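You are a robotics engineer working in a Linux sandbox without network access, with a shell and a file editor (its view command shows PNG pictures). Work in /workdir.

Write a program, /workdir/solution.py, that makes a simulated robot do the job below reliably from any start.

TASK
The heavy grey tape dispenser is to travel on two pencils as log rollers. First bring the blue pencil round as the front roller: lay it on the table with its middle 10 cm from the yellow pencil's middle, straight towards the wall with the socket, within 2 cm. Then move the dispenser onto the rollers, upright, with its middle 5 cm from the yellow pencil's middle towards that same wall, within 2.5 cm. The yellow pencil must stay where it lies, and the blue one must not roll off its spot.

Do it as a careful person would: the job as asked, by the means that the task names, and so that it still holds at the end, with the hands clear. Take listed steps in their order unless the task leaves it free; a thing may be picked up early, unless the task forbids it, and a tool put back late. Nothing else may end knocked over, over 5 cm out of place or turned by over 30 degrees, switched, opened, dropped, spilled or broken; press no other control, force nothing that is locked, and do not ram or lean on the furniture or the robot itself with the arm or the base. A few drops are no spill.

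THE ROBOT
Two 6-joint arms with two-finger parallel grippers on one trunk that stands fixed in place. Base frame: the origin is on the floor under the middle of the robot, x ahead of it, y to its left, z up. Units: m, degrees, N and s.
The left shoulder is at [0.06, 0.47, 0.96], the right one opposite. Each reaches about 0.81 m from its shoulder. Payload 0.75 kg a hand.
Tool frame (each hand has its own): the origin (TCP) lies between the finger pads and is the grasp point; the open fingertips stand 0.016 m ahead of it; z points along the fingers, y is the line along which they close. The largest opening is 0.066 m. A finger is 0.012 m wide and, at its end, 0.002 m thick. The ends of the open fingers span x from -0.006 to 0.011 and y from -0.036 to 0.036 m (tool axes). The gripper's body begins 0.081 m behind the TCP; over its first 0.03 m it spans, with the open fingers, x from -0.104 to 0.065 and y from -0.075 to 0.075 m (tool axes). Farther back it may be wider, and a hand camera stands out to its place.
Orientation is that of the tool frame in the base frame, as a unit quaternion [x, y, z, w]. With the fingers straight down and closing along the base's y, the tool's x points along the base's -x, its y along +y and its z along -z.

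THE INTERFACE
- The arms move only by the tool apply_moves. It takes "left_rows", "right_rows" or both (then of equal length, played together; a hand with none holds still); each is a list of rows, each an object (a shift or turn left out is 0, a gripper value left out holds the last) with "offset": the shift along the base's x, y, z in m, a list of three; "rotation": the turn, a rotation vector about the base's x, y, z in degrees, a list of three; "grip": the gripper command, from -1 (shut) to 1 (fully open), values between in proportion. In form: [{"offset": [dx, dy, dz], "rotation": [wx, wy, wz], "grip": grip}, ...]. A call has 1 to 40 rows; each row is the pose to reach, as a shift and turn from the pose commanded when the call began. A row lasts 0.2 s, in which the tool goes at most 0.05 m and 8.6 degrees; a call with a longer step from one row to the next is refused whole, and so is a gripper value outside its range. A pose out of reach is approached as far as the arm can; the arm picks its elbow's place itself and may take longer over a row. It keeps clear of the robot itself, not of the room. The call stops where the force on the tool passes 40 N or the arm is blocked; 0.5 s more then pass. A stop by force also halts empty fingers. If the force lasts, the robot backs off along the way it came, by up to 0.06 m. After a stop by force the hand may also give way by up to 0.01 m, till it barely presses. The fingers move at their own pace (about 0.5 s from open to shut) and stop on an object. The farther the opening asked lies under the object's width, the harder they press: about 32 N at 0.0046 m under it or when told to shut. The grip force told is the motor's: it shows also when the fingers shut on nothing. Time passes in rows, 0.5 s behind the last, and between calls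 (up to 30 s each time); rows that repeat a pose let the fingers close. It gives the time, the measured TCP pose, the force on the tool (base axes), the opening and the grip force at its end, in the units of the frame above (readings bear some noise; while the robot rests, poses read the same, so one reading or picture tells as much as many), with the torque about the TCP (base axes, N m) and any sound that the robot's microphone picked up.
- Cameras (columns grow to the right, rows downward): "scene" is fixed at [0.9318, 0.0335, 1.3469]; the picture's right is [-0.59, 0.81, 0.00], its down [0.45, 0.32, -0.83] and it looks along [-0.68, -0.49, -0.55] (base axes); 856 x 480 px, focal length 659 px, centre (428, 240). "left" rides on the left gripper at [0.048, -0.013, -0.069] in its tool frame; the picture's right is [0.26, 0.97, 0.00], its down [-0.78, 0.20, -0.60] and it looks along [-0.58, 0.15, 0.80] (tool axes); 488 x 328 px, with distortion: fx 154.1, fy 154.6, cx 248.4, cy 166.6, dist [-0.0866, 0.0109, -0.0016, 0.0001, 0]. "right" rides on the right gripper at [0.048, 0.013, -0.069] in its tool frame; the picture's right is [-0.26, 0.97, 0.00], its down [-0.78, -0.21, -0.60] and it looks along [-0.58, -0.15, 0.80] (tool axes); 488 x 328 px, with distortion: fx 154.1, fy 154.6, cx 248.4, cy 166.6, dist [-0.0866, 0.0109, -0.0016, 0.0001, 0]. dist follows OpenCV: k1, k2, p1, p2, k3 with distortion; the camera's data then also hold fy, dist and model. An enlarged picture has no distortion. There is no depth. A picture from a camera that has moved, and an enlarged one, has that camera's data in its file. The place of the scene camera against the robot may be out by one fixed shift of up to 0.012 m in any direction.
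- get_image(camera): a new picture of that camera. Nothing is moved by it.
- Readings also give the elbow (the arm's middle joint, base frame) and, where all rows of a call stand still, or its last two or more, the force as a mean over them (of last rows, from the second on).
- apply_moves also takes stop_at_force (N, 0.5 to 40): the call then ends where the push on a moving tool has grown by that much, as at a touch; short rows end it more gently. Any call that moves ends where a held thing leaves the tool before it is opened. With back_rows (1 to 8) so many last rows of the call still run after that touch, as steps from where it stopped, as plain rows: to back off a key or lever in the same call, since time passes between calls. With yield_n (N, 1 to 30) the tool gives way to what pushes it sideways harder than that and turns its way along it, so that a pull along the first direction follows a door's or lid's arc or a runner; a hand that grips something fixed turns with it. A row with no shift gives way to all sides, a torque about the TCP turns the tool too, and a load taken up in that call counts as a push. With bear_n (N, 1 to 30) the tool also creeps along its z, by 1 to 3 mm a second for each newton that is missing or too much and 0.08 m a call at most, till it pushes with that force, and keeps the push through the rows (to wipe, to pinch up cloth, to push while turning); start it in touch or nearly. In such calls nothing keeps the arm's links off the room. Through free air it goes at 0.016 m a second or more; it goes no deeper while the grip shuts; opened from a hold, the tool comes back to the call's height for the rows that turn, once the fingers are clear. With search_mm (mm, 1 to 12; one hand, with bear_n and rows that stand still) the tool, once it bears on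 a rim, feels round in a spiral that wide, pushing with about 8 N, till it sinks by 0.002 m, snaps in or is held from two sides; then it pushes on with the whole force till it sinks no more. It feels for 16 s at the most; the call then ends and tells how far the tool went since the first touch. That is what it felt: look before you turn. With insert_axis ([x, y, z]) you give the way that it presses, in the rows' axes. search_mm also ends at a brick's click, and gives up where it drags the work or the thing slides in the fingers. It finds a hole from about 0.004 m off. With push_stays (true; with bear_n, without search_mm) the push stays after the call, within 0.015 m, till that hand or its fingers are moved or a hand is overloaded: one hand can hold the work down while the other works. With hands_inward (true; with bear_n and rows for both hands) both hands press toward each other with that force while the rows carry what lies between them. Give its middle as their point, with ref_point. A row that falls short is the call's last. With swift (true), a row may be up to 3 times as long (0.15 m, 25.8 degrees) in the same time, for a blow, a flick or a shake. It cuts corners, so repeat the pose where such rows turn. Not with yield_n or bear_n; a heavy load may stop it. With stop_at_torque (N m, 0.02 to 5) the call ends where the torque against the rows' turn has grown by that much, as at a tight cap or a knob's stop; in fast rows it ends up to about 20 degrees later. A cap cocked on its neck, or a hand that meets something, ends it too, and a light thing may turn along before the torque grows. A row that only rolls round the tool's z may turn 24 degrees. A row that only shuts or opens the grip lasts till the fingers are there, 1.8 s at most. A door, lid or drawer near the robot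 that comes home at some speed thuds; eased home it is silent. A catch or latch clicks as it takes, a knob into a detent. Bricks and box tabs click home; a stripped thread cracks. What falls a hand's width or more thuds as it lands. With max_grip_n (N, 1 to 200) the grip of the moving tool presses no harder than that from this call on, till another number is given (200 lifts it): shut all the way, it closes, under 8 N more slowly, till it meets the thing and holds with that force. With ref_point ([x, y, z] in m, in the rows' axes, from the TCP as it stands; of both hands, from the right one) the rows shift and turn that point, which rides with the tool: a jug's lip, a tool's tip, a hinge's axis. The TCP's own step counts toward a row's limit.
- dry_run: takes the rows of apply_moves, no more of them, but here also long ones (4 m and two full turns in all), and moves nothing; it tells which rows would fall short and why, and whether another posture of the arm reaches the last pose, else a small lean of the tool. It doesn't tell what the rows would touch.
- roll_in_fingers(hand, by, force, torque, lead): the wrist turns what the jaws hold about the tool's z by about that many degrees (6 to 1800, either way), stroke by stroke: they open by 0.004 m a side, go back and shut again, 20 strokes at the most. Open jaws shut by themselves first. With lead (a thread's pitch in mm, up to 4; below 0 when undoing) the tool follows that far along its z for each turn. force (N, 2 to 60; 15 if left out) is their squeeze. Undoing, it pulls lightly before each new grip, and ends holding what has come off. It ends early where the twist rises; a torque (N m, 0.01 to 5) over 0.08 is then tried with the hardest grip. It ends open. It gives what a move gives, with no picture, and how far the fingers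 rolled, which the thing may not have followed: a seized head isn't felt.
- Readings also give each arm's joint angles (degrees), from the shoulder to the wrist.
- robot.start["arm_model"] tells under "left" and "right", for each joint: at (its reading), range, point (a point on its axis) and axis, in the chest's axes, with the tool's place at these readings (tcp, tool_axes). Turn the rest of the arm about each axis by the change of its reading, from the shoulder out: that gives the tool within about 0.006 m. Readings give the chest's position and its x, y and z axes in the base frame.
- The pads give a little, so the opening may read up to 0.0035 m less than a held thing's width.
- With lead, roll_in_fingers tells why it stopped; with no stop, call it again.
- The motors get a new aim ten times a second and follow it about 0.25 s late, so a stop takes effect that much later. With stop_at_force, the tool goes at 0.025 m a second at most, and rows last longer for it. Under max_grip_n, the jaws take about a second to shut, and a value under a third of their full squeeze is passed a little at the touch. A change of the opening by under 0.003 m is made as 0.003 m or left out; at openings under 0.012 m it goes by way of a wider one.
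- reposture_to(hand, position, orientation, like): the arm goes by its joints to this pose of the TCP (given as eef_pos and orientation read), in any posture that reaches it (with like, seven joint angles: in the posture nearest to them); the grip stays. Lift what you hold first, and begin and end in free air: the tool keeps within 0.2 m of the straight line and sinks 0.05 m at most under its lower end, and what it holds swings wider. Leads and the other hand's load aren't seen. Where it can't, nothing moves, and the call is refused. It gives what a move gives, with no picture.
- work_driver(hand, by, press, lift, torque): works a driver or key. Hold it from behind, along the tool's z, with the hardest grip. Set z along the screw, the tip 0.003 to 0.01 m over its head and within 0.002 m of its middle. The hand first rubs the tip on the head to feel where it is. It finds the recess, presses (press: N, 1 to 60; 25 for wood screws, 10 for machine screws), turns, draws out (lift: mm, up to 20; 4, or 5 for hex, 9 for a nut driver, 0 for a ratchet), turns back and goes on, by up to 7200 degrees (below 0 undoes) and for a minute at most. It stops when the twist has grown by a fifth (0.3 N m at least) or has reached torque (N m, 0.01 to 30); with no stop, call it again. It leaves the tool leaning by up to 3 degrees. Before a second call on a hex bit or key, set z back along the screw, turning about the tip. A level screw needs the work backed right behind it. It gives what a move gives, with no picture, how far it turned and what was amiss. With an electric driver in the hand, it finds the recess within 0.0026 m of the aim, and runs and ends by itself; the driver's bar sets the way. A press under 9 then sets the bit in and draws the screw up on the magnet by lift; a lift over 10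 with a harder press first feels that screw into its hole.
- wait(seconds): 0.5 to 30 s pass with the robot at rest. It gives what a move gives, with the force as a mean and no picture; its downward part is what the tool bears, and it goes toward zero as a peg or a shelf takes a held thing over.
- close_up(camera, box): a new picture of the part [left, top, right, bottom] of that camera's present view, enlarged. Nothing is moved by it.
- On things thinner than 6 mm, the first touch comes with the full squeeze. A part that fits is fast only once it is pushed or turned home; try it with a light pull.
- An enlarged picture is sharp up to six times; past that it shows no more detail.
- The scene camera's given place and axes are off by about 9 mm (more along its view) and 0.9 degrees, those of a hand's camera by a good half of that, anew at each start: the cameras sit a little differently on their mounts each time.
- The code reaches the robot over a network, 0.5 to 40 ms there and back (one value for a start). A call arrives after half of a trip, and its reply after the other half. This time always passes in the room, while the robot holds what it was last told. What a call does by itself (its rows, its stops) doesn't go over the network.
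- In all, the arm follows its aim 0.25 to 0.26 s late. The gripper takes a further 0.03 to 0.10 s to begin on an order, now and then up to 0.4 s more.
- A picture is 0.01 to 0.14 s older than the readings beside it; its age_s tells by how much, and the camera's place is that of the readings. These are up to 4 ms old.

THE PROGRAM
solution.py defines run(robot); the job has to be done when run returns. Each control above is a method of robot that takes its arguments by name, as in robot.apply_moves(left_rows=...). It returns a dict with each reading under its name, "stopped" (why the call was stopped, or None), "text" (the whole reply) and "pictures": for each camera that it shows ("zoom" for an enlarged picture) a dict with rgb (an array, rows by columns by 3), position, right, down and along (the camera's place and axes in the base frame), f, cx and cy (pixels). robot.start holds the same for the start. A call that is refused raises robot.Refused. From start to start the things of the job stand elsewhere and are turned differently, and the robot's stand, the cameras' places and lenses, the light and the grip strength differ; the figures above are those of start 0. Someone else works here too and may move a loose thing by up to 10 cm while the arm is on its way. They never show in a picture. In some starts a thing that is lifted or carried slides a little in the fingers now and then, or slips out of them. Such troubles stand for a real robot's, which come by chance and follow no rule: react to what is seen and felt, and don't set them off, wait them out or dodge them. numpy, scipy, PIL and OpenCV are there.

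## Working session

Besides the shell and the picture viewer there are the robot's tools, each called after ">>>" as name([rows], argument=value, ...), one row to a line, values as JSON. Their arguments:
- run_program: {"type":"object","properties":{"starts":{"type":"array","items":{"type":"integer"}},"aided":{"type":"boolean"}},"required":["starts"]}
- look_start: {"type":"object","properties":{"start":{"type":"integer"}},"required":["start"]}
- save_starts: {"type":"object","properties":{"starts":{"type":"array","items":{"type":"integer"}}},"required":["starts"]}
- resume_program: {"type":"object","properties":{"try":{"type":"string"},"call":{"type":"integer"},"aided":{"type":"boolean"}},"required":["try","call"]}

Start 0 reads:
time_s: 0.0
left_eef_pos: [0.2877, -0.0304, 0.9175]
left_orientation: [0.001, 1.0, 0.007, -0.003]
left_ft_force: [0.2, -1.3, -0.5]
left_torque: [0.0, 0.0, -0.04]
left_gripper_width: 0.0659
left_finger_force: 0.1
left_joint angles: [65.6, 44.6, 0.0, 48.2, 0.0, 88.1, 65.4]
left_elbow: [0.1649, 0.2399, 1.132]
right_eef_pos: [0.3035, -0.4369, 0.9757]
right_orientation: [0.0, 1.0, 0.0, -0.003]
right_ft_force: [-1.0, 0.4, 0.2]
right_torque: [0.0, 0.06, 0.0]
right_gripper_width: 0.0659
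right_finger_force: 0.0
right_joint angles: [7.7, -18.8, 0.0, 125.8, 0.0, 73.3, 7.6]
right_elbow: [0.0199, -0.4749, 1.2629]
chest position: [-0.0001, -0.0001, 0.9599]
chest axes: [[1.0, 0.0, 0.0], [0.0, 1.0, 0.0], [0.0, 0.0, 1.0]]
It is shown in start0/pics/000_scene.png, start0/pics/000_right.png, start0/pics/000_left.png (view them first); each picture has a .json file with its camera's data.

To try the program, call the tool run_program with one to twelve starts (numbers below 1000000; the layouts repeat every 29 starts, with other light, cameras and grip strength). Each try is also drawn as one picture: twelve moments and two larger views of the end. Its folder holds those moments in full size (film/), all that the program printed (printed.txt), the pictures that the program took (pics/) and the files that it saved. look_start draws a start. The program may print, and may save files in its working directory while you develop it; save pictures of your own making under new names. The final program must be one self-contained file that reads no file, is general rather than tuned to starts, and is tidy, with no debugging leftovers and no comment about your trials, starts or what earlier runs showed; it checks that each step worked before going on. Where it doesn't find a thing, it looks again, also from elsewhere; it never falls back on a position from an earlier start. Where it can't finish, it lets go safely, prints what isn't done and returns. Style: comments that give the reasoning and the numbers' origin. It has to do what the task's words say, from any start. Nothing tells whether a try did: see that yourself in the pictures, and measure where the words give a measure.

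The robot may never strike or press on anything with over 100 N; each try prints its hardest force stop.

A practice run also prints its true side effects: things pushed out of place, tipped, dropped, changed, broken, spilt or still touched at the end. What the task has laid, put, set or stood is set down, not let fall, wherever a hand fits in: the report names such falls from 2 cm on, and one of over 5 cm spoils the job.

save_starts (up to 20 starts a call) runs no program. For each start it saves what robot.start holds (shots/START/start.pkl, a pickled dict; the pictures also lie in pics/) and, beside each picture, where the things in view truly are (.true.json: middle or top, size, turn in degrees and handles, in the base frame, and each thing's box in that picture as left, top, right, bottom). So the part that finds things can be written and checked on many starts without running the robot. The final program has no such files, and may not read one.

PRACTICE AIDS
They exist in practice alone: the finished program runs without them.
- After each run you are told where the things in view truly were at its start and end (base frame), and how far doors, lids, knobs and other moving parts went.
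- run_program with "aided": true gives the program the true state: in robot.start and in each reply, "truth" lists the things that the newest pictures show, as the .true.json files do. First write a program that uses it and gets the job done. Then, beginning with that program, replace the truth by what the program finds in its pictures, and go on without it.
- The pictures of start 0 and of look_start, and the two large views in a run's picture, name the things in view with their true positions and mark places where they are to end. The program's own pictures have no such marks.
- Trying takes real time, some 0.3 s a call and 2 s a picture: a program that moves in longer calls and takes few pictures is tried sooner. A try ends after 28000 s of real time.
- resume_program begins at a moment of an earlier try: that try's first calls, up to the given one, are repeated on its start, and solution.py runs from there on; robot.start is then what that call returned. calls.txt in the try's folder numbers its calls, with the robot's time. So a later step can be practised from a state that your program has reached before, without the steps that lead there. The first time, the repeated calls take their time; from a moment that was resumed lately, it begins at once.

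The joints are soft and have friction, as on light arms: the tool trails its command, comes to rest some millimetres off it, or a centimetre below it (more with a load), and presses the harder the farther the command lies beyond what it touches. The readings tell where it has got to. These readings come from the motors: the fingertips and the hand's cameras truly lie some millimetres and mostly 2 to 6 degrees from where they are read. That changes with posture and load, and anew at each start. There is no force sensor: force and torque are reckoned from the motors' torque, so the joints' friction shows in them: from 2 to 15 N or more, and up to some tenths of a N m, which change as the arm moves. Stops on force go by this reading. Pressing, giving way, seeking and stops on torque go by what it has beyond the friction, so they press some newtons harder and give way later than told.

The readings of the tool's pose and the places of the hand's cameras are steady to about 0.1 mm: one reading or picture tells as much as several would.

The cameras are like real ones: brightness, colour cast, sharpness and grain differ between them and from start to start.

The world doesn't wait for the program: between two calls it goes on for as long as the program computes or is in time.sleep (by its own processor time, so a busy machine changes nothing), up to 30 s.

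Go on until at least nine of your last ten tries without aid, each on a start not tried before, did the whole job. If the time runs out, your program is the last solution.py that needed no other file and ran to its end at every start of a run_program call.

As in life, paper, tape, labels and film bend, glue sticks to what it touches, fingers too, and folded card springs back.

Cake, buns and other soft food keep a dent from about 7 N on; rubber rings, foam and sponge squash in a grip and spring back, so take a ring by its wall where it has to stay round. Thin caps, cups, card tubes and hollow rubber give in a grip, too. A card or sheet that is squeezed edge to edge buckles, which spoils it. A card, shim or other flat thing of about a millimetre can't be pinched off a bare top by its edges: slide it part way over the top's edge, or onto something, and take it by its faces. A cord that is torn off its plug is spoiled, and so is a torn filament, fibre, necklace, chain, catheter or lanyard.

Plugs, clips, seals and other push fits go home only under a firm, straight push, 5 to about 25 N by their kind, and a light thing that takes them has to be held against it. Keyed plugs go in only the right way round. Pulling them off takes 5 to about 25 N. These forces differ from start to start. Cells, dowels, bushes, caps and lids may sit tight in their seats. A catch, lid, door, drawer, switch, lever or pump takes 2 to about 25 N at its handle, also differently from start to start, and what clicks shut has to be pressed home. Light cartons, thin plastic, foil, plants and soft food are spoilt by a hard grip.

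```bash
cd /workdir; ls -laR . | head -50; for f in start0/pics/*.json; do echo $f; cat $f; echo; done; nproc; free -g; python3 -V
```

```text
.:
total 16
drwxr-xr-x  4 agent agent 4096 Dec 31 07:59 .
drwxr-xr-x 22 root  root  4096 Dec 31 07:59 ..
drwxr-xr-x  2 agent agent 4096 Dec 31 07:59 pics
drwxr-xr-x  3 agent agent 4096 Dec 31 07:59 start0

./pics:
total 8
drwxr-xr-x 2 agent agent 4096 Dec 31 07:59 .
drwxr-xr-x 4 agent agent 4096 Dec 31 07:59 ..

./start0:
total 12
drwxr-xr-x 3 agent agent 4096 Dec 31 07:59 .
drwxr-xr-x 4 agent agent 4096 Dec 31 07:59 ..
drwxr-xr-x 2 agent agent 4096 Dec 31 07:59 pics

./start0/pics:
total 1096
drwxr-xr-x 2 agent agent   4096 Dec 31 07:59 .
drwxr-xr-x 3 agent agent   4096 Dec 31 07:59 ..
-rw-r--r-- 1 agent agent    278 Jan  1  1970 000_left.json
-rw-r--r-- 1 agent agent 218605 Jan  1  1970 000_left.png
-rw-r--r-- 1 agent agent    278 Jan  1  1970 000_right.json
-rw-r--r-- 1 agent agent 248159 Jan  1  1970 000_right.png
-rw-r--r-- 1 agent agent    196 Jan  1  1970 000_scene.json
-rw-r--r-- 1 agent agent 628250 Jan  1  1970 000_scene.png
start0/pics/000_left.json
{"position": [0.2402, -0.0435, 0.9874], "right": [-0.2527, 0.9674, 0.0159], "down": [0.7793, 0.1938, 0.5959], "along": [0.5735, 0.1631, -0.8029], "f": 154.1, "cx": 248.4, "cy": 166.6, "fy": 154.6, "dist": [-0.0866, 0.0109, -0.0016, 0.0001, 0], "model": "radial", "age_s": 0.027}
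start0/pics/000_right.json
{"position": [0.2561, -0.4243, 1.0449], "right": [0.2568, 0.9664, -0.0003], "down": [0.778, -0.2066, 0.5933], "along": [0.5733, -0.1526, -0.805], "f": 154.1, "cx": 248.4, "cy": 166.6, "fy": 154.6, "dist": [-0.0866, 0.0109, -0.0016, 0.0001, 0], "model": "radial", "age_s": 0.042}
start0/pics/000_scene.json
{"position": [0.9318, 0.0335, 1.3469], "right": [-0.5866, 0.8099, 0.0], "down": [0.4469, 0.3237, -0.834], "along": [-0.6754, -0.4892, -0.5518], "f": 659.4, "cx": 428.0, "cy": 240.0, "age_s": 0.06}
2
               total        used        free      shared  buff/cache   available
Mem:               3           0           3           0           0           3
Swap:              0           0           0
Python 3.13.15
```

View /workdir/start0/pics/000_scene.png

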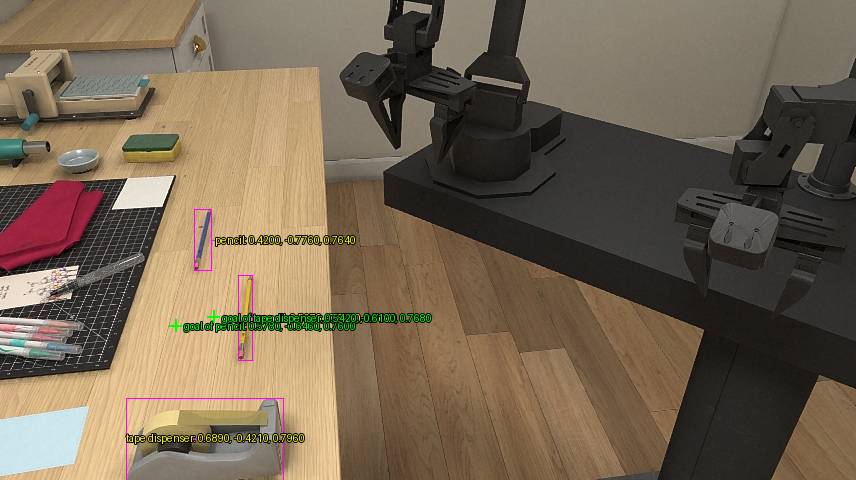

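View /workdir/start0/pics/000_right.png

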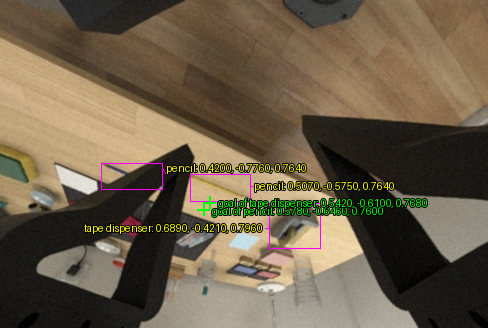

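View /workdir/start0/pics/000_left.png

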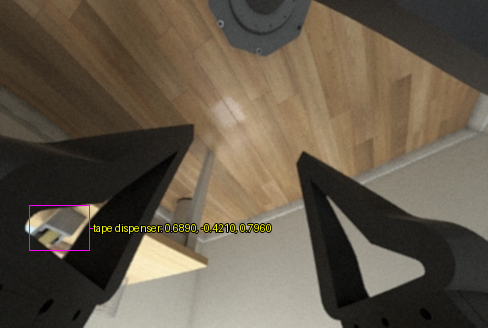

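>>> save_starts(starts=[0,1,2,3,4,5,6,7,8,9,10,11,12,13,14,15,16,17,18,19])

```text
shots/0: start.pkl, pics/000_scene.true.json, pics/000_right.true.json, pics/000_left.true.json
shots/1: start.pkl, pics/000_scene.true.json, pics/000_right.true.json, pics/000_left.true.json
shots/2: start.pkl, pics/000_scene.true.json, pics/000_right.true.json, pics/000_left.true.json
shots/3: start.pkl, pics/000_scene.true.json, pics/000_right.true.json, pics/000_left.true.json
shots/4: start.pkl, pics/000_scene.true.json, pics/000_right.true.json, pics/000_left.true.json
shots/5: start.pkl, pics/000_scene.true.json, pics/000_right.true.json, pics/000_left.true.json
shots/6: start.pkl, pics/000_scene.true.json, pics/000_right.true.json, pics/000_left.true.json
shots/7: start.pkl, pics/000_scene.true.json, pics/000_right.true.json, pics/000_left.true.json
shots/8: start.pkl, pics/000_scene.true.json, pics/000_right.true.json, pics/000_left.true.json
shots/9: start.pkl, pics/000_scene.true.json, pics/000_right.true.json, pics/000_left.true.json
shots/10: start.pkl, pics/000_scene.true.json, pics/000_right.true.json, pics/000_left.true.json
shots/11: start.pkl, pics/000_scene.true.json, pics/000_right.true.json, pics/000_left.true.json
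shots/12: start.pkl, pics/000_scene.true.json, pics/000_right.true.json, pics/000_left.true.json
shots/13: start.pkl, pics/000_scene.true.json, pics/000_right.true.json, pics/000_left.true.json
shots/14: start.pkl, pics/000_scene.true.json, pics/000_right.true.json, pics/000_left.true.json
shots/15: start.pkl, pics/000_scene.true.json, pics/000_right.true.json, pics/000_left.true.json
shots/16: start.pkl, pics/000_scene.true.json, pics/000_right.true.json, pics/000_left.true.json
shots/17: start.pkl, pics/000_scene.true.json, pics/000_right.true.json, pics/000_left.true.json
shots/18: start.pkl, pics/000_scene.true.json, pics/000_right.true.json, pics/000_left.true.json
shots/19: start.pkl, pics/000_scene.true.json, pics/000_right.true.json, pics/000_left.true.json
```

```bash
cd /workdir; ls shots/0 shots/0/pics; cat shots/0/pics/000_scene.true.json; echo; cat shots/0/pics/000_right.true.json; echo; python3 -c "
import pickle
d=pickle.load(open('shots/0/start.pkl','rb'))
for k,v in d.items():
    if k=='pictures':
        for c,p in v.items(): print(c,{a:(b if a!='rgb' else b.shape) for a,b in p.items()})
    else: print(k,':',v)
"; pip list 2>/dev/null
```

```text
shots/0:
pics
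start.pkl

shots/0/pics:
000_left.json
000_left.png
000_left.true.json
000_right.json
000_right.png
000_right.true.json
000_scene.json
000_scene.png
000_scene.true.json
{"time_s": 0.0, "things": [{"name": "pencil", "centre": [0.42, -0.776, 0.764], "size": [0.172, 0.008, 0.008], "yaw": -135.0, "tilt": 0, "foot_top_z": [0.76, 0.768], "box": [194, 209, 211, 270]}, {"name": "table front strip", "top": [0.392, -0.704, 0.76], "size": [1.2, 0.23], "yaw": -135.0}, {"name": "tape dispenser", "centre": [0.689, -0.421, 0.796], "size": [0.15, 0.058, 0.072], "yaw": -45.0, "tilt": 0, "foot_top_z": [0.76, 0.832], "box": [126, 398, 283, 480]}, {"name": "pencil", "centre": [0.507, -0.575, 0.764], "size": [0.172, 0.008, 0.008], "yaw": -135.0, "tilt": 0, "foot_top_z": [0.76, 0.768], "box": [238, 275, 252, 360]}]}
{"time_s": 0.0, "things": [{"name": "pencil", "centre": [0.42, -0.776, 0.764], "size": [0.172, 0.008, 0.008], "yaw": -135.0, "tilt": 0, "foot_top_z": [0.76, 0.768], "box": [101, 163, 162, 189]}, {"name": "table front strip", "top": [0.392, -0.704, 0.76], "size": [1.2, 0.23], "yaw": -135.0}, {"name": "tape dispenser", "centre": [0.689, -0.421, 0.796], "size": [0.15, 0.058, 0.072], "yaw": -45.0, "tilt": 0, "foot_top_z": [0.76, 0.832], "box": [269, 203, 320, 248]}, {"name": "pencil", "centre": [0.507, -0.575, 0.764], "size": [0.172, 0.008, 0.008], "yaw": -135.0, "tilt": 0, "foot_top_z": [0.76, 0.768], "box": [190, 174, 250, 201]}]}
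stopped : None
text : time_s: 0.0
left_eef_pos: [0.2877, -0.0304, 0.9175]
left_orientation: [0.001, 1.0, 0.007, -0.003]
left_ft_force: [0.2, -1.3, -0.5]
left_torque: [0.0, 0.0, -0.04]
left_gripper_width: 0.0659
left_finger_force: 0.1
left_joint angles: [65.6, 44.6, 0.0, 48.2, 0.0, 88.1, 65.4]
left_elbow: [0.1649, 0.2399, 1.132]
right_eef_pos: [0.3035, -0.4369, 0.9757]
right_orientation: [0.0, 1.0, 0.0, -0.003]
right_ft_force: [-1.0, 0.4, 0.2]
right_torque: [0.0, 0.06, 0.0]
right_gripper_width: 0.0659
right_finger_force: 0.0
right_joint angles: [7.7, -18.8, 0.0, 125.8, 0.0, 73.3, 7.6]
right_elbow: [0.0199, -0.4749, 1.2629]
chest position: [-0.0001, -0.0001, 0.9599]
chest axes: [[1.0, 0.0, 0.0], [0.0, 1.0, 0.0], [0.0, 0.0, 1.0]]
time_s : 0.0
left_eef_pos : [0.2877, -0.0304, 0.9175]
left_orientation : [0.001, 1.0, 0.007, -0.003]
left_ft_force : [0.2, -1.3, -0.5]
left_torque : [0.0, 0.0, -0.04]
left_gripper_width : 0.0659
left_finger_force : 0.1
left_joint angles : [65.6, 44.6, 0.0, 48.2, 0.0, 88.1, 65.4]
left_elbow : [0.1649, 0.2399, 1.132]
right_eef_pos : [0.3035, -0.4369, 0.9757]
right_orientation : [0.0, 1.0, 0.0, -0.003]
right_ft_force : [-1.0, 0.4, 0.2]
right_torque : [0.0, 0.06, 0.0]
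right_gripper_width : 0.0659
right_finger_force : 0.0
right_joint angles : [7.7, -18.8, 0.0, 125.8, 0.0, 73.3, 7.6]
right_elbow : [0.0199, -0.4749, 1.2629]
chest position : [-0.0001, -0.0001, 0.9599]
chest axes : [[1.0, 0.0, 0.0], [0.0, 1.0, 0.0], [0.0, 0.0, 1.0]]
scene {'position': array([0.9318, 0.0335, 1.3469]), 'right': array([-0.5866,  0.8099,  0.    ]), 'down': array([ 0.4469,  0.3237, -0.834 ]), 'along': array([-0.6754, -0.4892, -0.5518]), 'f': 659.4, 'cx': 428.0, 'cy': 240.0, 'age_s': 0.06, 'rgb': (480, 856, 3)}
right {'position': array([ 0.2561, -0.4243,  1.0449]), 'right': array([ 2.568e-01,  9.664e-01, -3.000e-04]), 'down': array([ 0.778 , -0.2066,  0.5933]), 'along': array([ 0.5733, -0.1526, -0.805 ]), 'f': 154.1, 'cx': 248.4, 'cy': 166.6, 'fy': 154.6, 'dist': array([-0.0866,  0.0109, -0.0016,  0.0001,  0.    ]), 'model': 'radial', 'age_s': 0.042, 'rgb': (328, 488, 3)}
left {'position': array([ 0.2402, -0.0435,  0.9874]), 'right': array([-0.2527,  0.9674,  0.0159]), 'down': array([0.7793, 0.1938, 0.5959]), 'along': array([ 0.5735,  0.1631, -0.8029]), 'f': 154.1, 'cx': 248.4, 'cy': 166.6, 'fy': 154.6, 'dist': array([-0.0866,  0.0109, -0.0016,  0.0001,  0.    ]), 'model': 'radial', 'age_s': 0.027, 'rgb': (328, 488, 3)}
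arm_model : {'left': {'at': [65.55, 44.6, 0.0, 48.16, -0.02, 88.13, 65.38], 'range': [[-175.0, 175.0], [-104.0, 70.0], [0.0, 0.0], [2.0, 178.0], [-175.0, 175.0], [-105.0, 126.0], [-175.0, 175.0]], 'point': [[0.06, 0.47, -0.048], [0.06, 0.47, 0.0], [0.06, 0.47, 0.0], [0.1647, 0.2396, 0.1718], [0.2474, 0.0578, 0.1622], [0.2887, -0.0331, 0.1574], [0.2881, -0.0316, 0.0526]], 'axis': [[0.0, 0.0, -1.0], [0.9103, 0.4138, 0.0], [0.0, 0.0, 0.0], [0.9103, 0.4138, 0.0], [-0.4134, 0.9093, 0.0481], [0.9104, 0.4138, 0.0003], [0.0061, -0.0144, 0.9999]], 'slides': [False, False, False, False, False, False, False], 'tcp': [0.2876, -0.0303, -0.0424], 'tool_axes': [[-1.0, 0.0022, 0.0054], [0.0022, 0.9999, 0.0143], [-0.0054, 0.0143, -0.9999]]}, 'right': {'at': [7.66, -18.77, 0.0, 125.8, 0.05, 73.28, 7.59], 'range': [[-175.0, 175.0], [-104.0, 70.0], [0.0, 0.0], [2.0, 178.0], [-175.0, 175.0], [-105.0, 126.0], [-175.0, 175.0]], 'point': [[0.06, -0.47, -0.0481], [0.06, -0.47, 0.0], [0.06, -0.47, 0.0], [0.0202, -0.4754, 0.3032], [0.2097, -0.4499, 0.2446], [0.3045, -0.4371, 0.2153], [0.3039, -0.4371, 0.1106]], 'axis': [[0.0, 0.0, 1.0], [-0.1334, 0.9911, 0.0], [0.0, 0.0, 0.0], [-0.1334, 0.9911, 0.0], [0.9476, 0.1275, -0.2929], [-0.1331, 0.9911, 0.0008], [-0.0054, 0.0001, -1.0]], 'slides': [False, False, False, False, False, False, False], 'tcp': [0.3035, -0.4371, 0.0156], 'tool_axes': [[-1.0, -0.0003, 0.0046], [-0.0003, 1.0, 0.0001], [-0.0046, 0.0001, -1.0]]}}
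```

```bash
cd /workdir; python3 -c "
from PIL import Image, ImageDraw
for k in range(2):
    W=Image.new('RGB',(642*3,360*4))
    for i in range(10):
        s=k*10+i
        im=Image.open(f'shots/{s}/pics/000_scene.png').resize((642,360)); ImageDraw.Draw(im).text((5,5),str(s),fill='red')
        W.paste(im,(642*(i%3),360*(i//3)))
    W.save(f'pics/m{k}.png')
"
```

```text
(no output)
```

View /workdir/pics/m0.png

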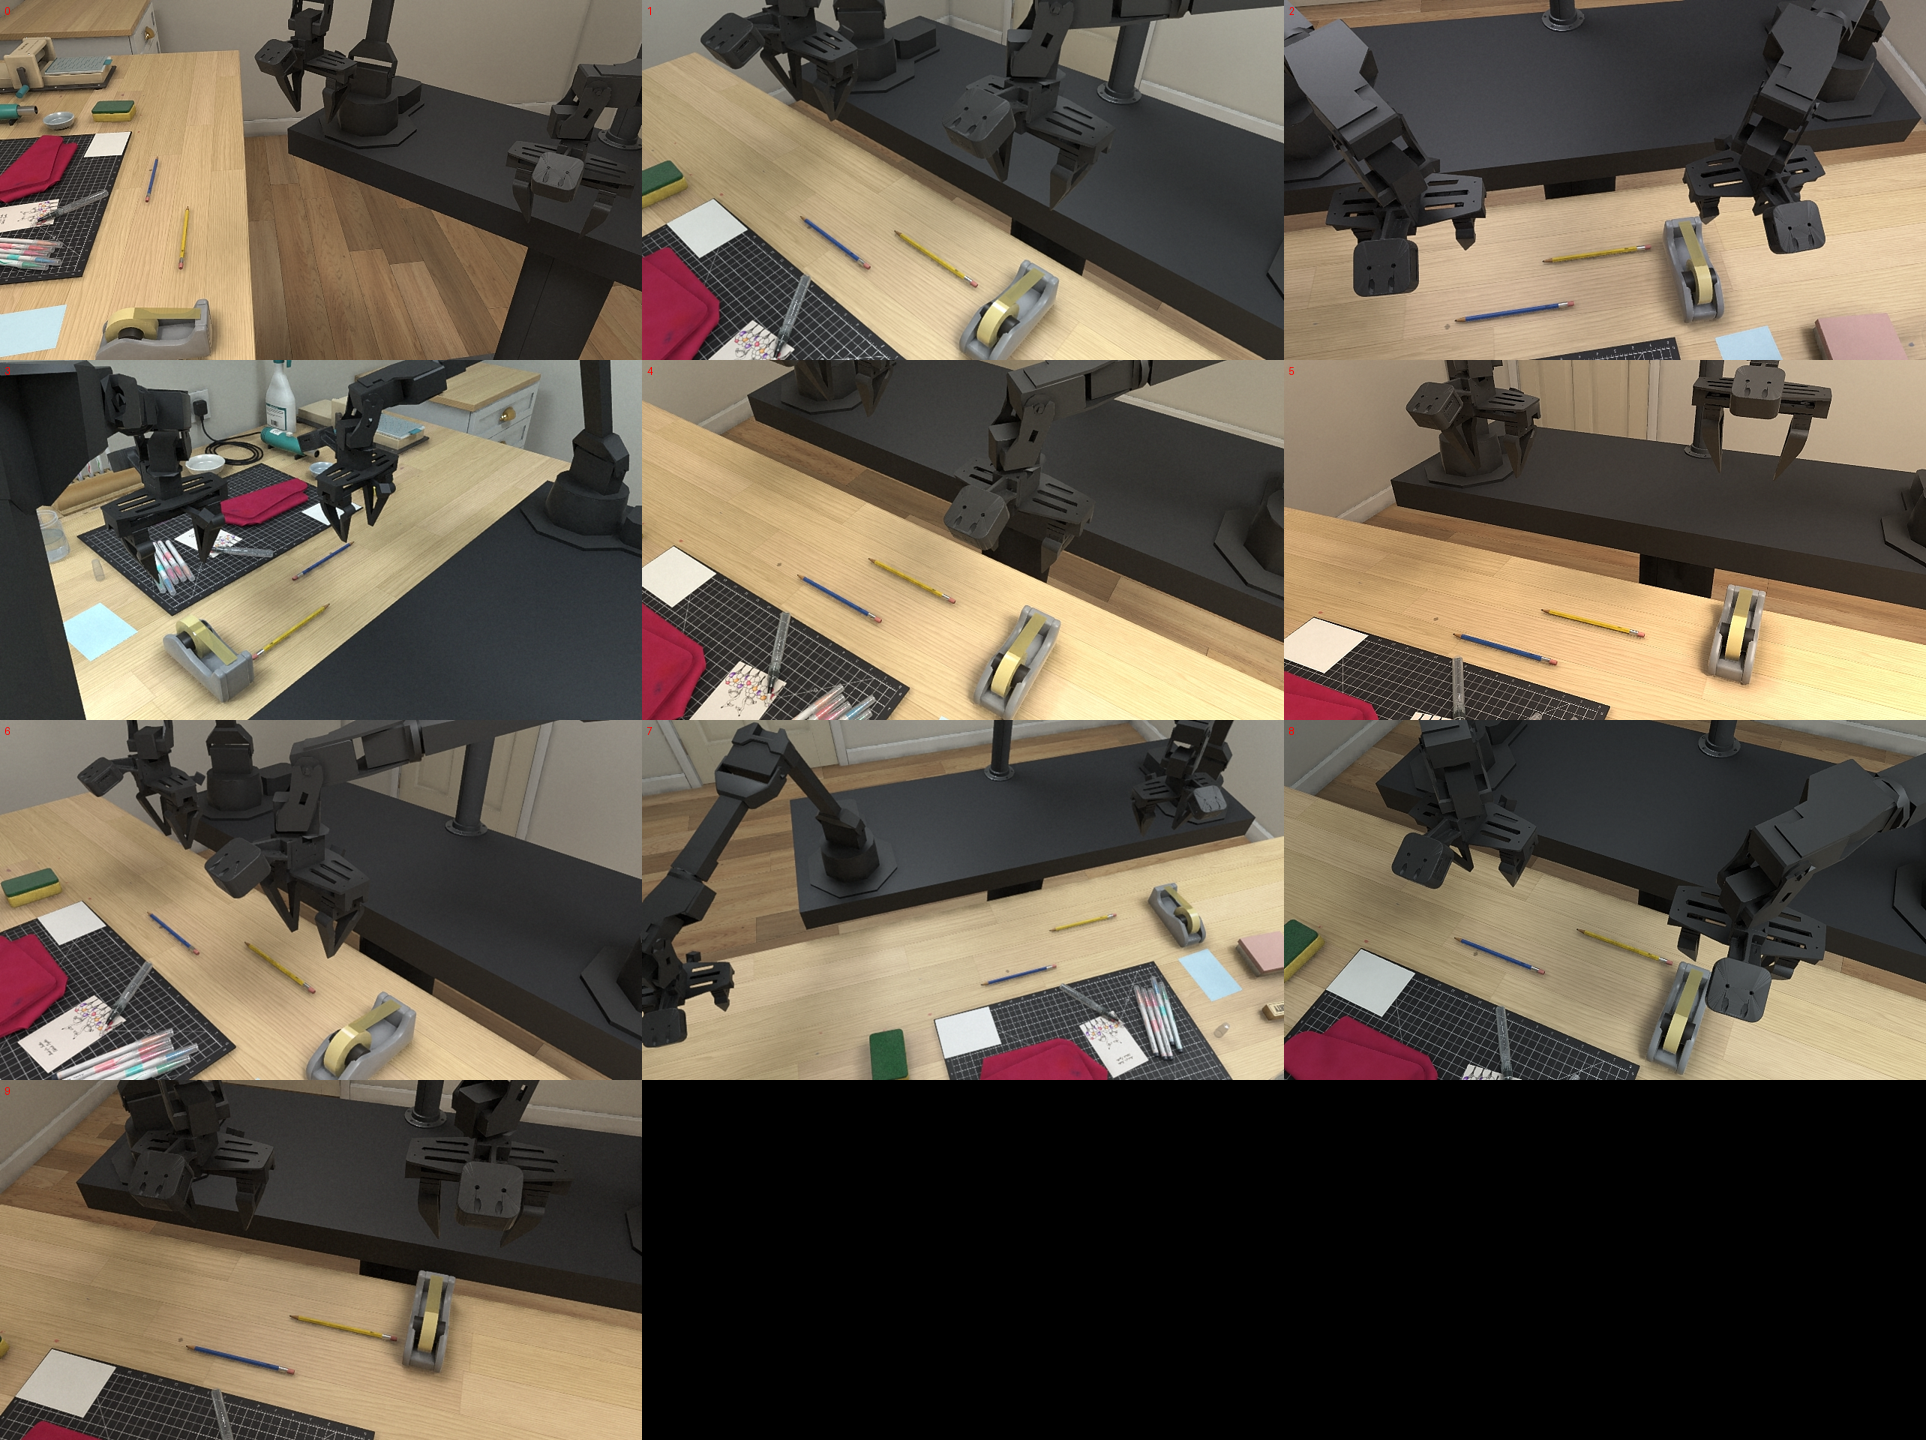

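View /workdir/pics/m1.png

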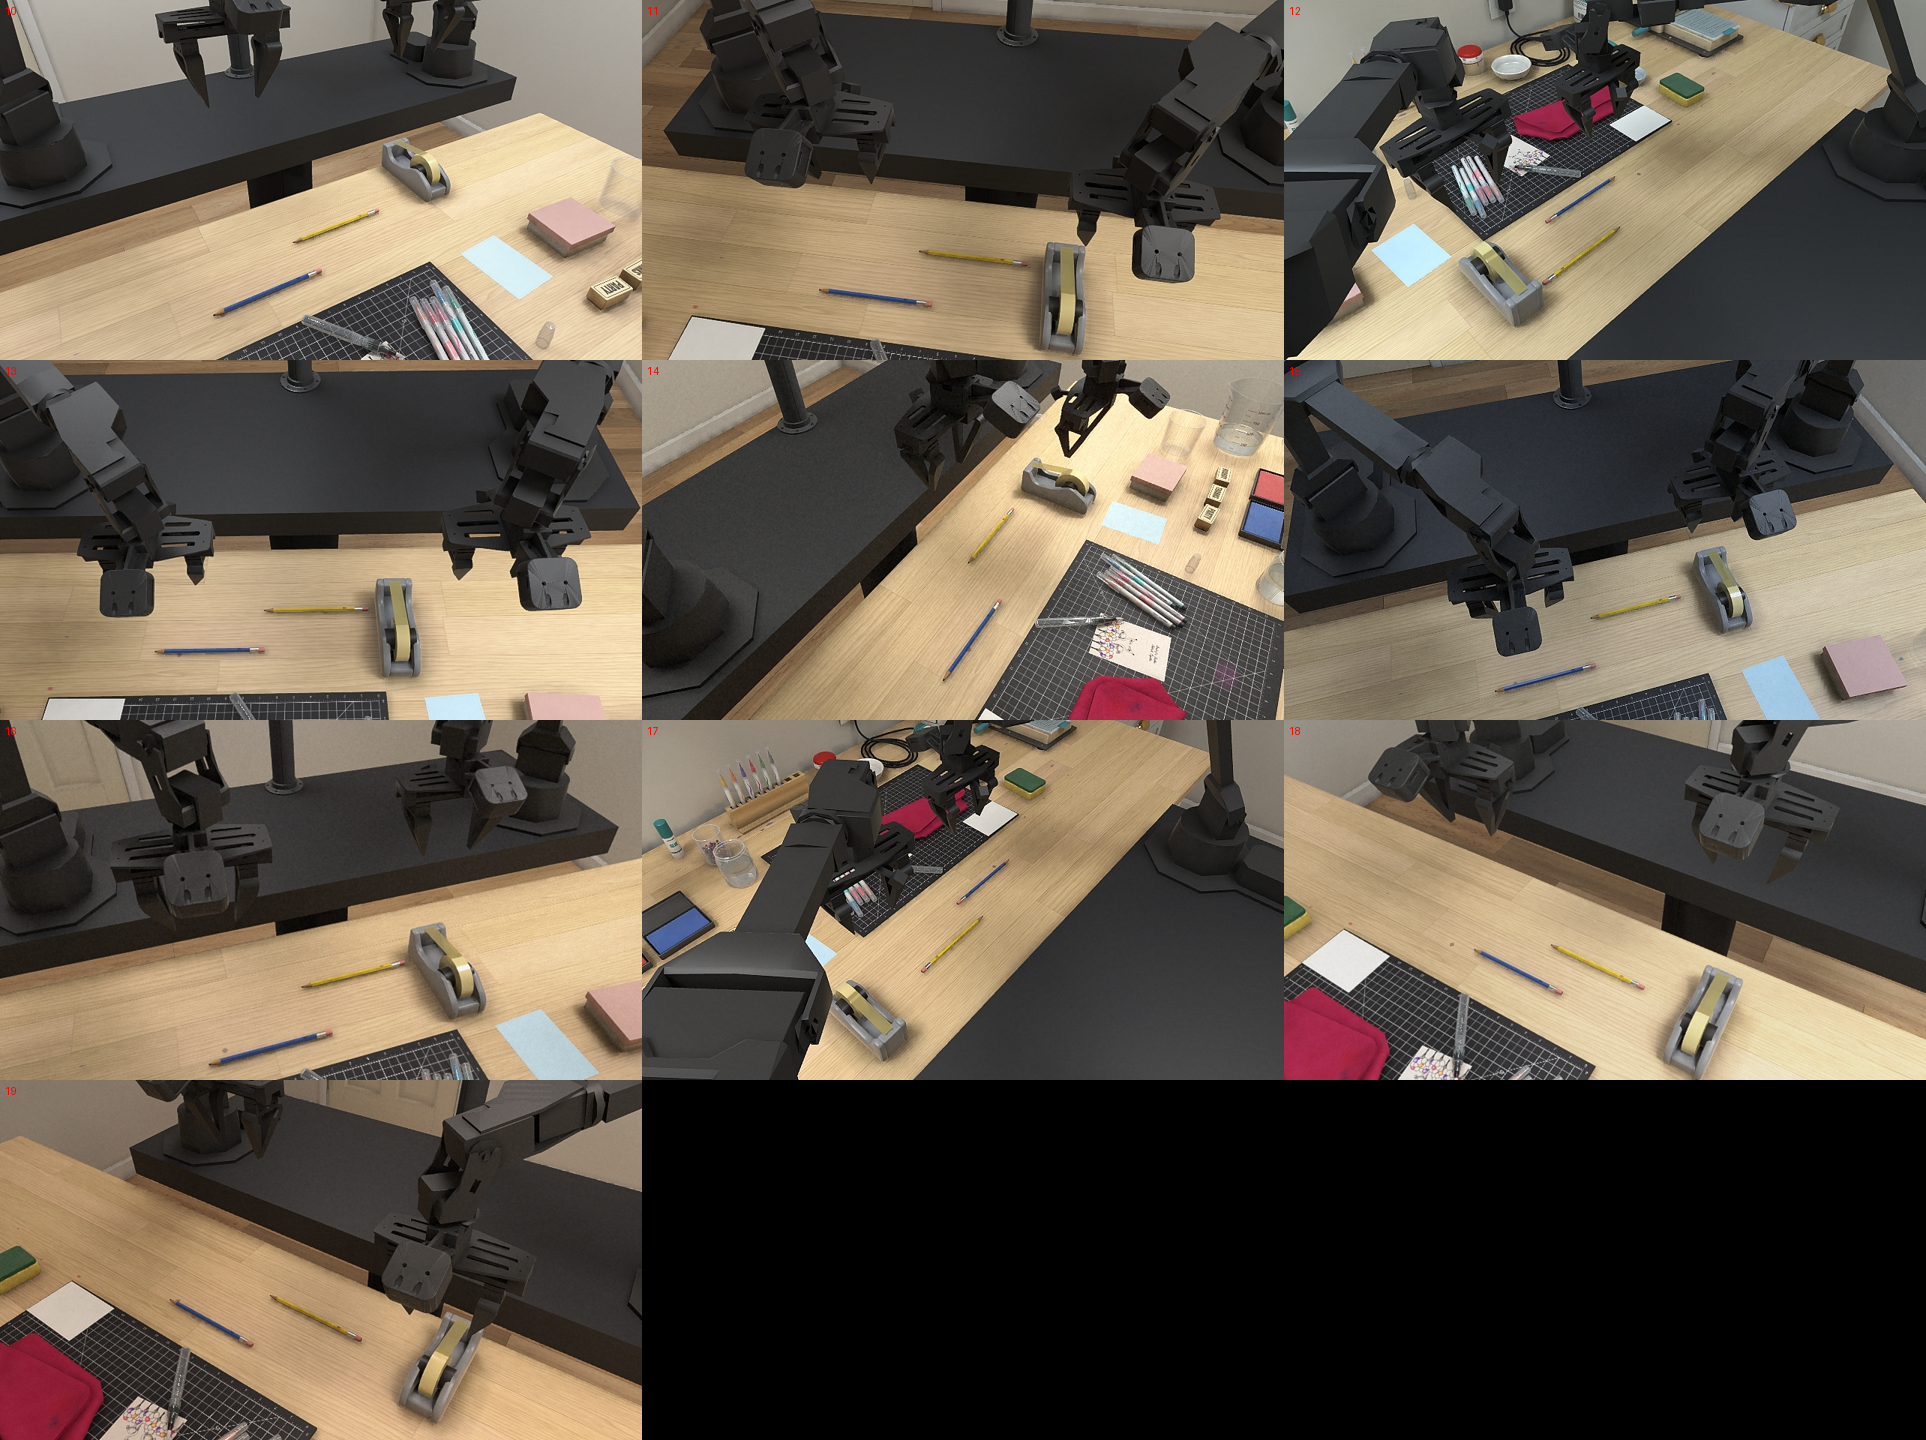

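```bash
cd /workdir; cat > summ.py <<'E'
import json,pickle,glob,numpy as np,sys,os
np.set_printoptions(precision=3,suppress=True,linewidth=200)
for s in sorted(int(x) for x in os.listdir('shots')):
    d=pickle.load(open(f'shots/{s}/start.pkl','rb'))
    T={}
    for c in ('scene','left','right'):
        for t in json.load(open(f'shots/{s}/pics/000_{c}.true.json'))['things']:
            T[(t['name'],tuple(t.get('centre',t.get('top'))))]=t
    tb=[t for t in T.values() if t['name'].startswith('table')][0]
    a=np.radians(tb['yaw']);R=np.array([[np.cos(a),np.sin(a)],[-np.sin(a),np.cos(a)]])
    print(s,'table',tb['top'],tb['yaw'],'L',d['left_eef_pos'],'R',d['right_eef_pos'],'cam',d['pictures']['scene']['position'],d['pictures']['scene']['f'],d['chest position'], d['arm_model']['left']['point'][1])
    for t in T.values():
        if t is tb: continue
        c=np.array(t['centre'])
        print('    ',t['name'],t['centre'],t['size'],round(t['yaw']-tb['yaw'],1),'tbl',R@(c[:2]-tb['top'][:2]),'dL %.2f dR %.2f'%(np.hypot(c[0]-.06,c[1]-.47),np.hypot(c[0]-.06,c[1]+.47)))
E
python3 summ.py; python3 -c "
import cv2,scipy,numpy,PIL;print(cv2.__version__,scipy.__version__,numpy.__version__)
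import matplotlib"
```

```text
0 table [0.392, -0.704, 0.76] -135.0 L [0.2877, -0.0304, 0.9175] R [0.3035, -0.4369, 0.9757] cam [0.932 0.034 1.347] 659.4 [-0.0001, -0.0001, 0.9599] [0.06, 0.47, 0.0]
     pencil [0.42, -0.776, 0.764] [0.172, 0.008, 0.008] 0.0 tbl [0.031 0.071] dL 1.30 dR 0.47
     tape dispenser [0.689, -0.421, 0.796] [0.15, 0.058, 0.072] 90.0 tbl [-0.41  0.01] dL 1.09 dR 0.63
     pencil [0.507, -0.575, 0.764] [0.172, 0.008, 0.008] 0.0 tbl [-0.173 -0.01 ] dL 1.14 dR 0.46
1 table [0.325, -0.17, 0.76] -90.0 L [0.3304, 0.1273, 1.0054] R [0.3766, -0.1804, 1.0159] cam [0.678 0.343 1.345] 659.4 [-0.0001, -0.0001, 0.9599] [0.06, 0.47, 0.0]
     pencil [0.401, -0.181, 0.764] [0.172, 0.008, 0.008] 0.0 tbl [0.011 0.076] dL 0.73 dR 0.45
     tape dispenser [0.343, 0.127, 0.796] [0.15, 0.058, 0.072] 90.0 tbl [-0.297  0.018] dL 0.44 dR 0.66
     pencil [0.321, -0.034, 0.764] [0.172, 0.008, 0.008] 0.0 tbl [-0.136 -0.004] dL 0.57 dR 0.51
     water brush [0.514, -0.119, 0.772] [0.014, 0.014, 0.096] 237.0 tbl [-0.051  0.189] dL 0.74 dR 0.57
     brush head [0.57, -0.078, 0.772] [0.015, 0.014, 0.057] 241.0 tbl [-0.092  0.245] dL 0.75 dR 0.64
     pen cap [0.536, 0.046, 0.771] [0.013, 0.013, 0.049] -15.0 tbl [-0.216  0.211] dL 0.64 dR 0.70
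4.12.0 1.16.1 2.3.5Traceback (most recent call last):
  File "/workdir/summ.py", line 15, in <module>
    print('    ',t['name'],t['centre'],t['size'],round(t['yaw']-tb['yaw'],1),'tbl',R@(c[:2]-tb['top'][:2]),'dL %.2f dR %.2f'%(np.hypot(c[0]-.06,c[1]-.47),np.hypot(c[0]-.06,c[1]+.47)))
                                       ~^^^^^^^^
KeyError: 'size'
Traceback (most recent call last):
  File "<string>", line 3, in <module>
    import matplotlib
ModuleNotFoundError: No module named 'matplotlib'
```

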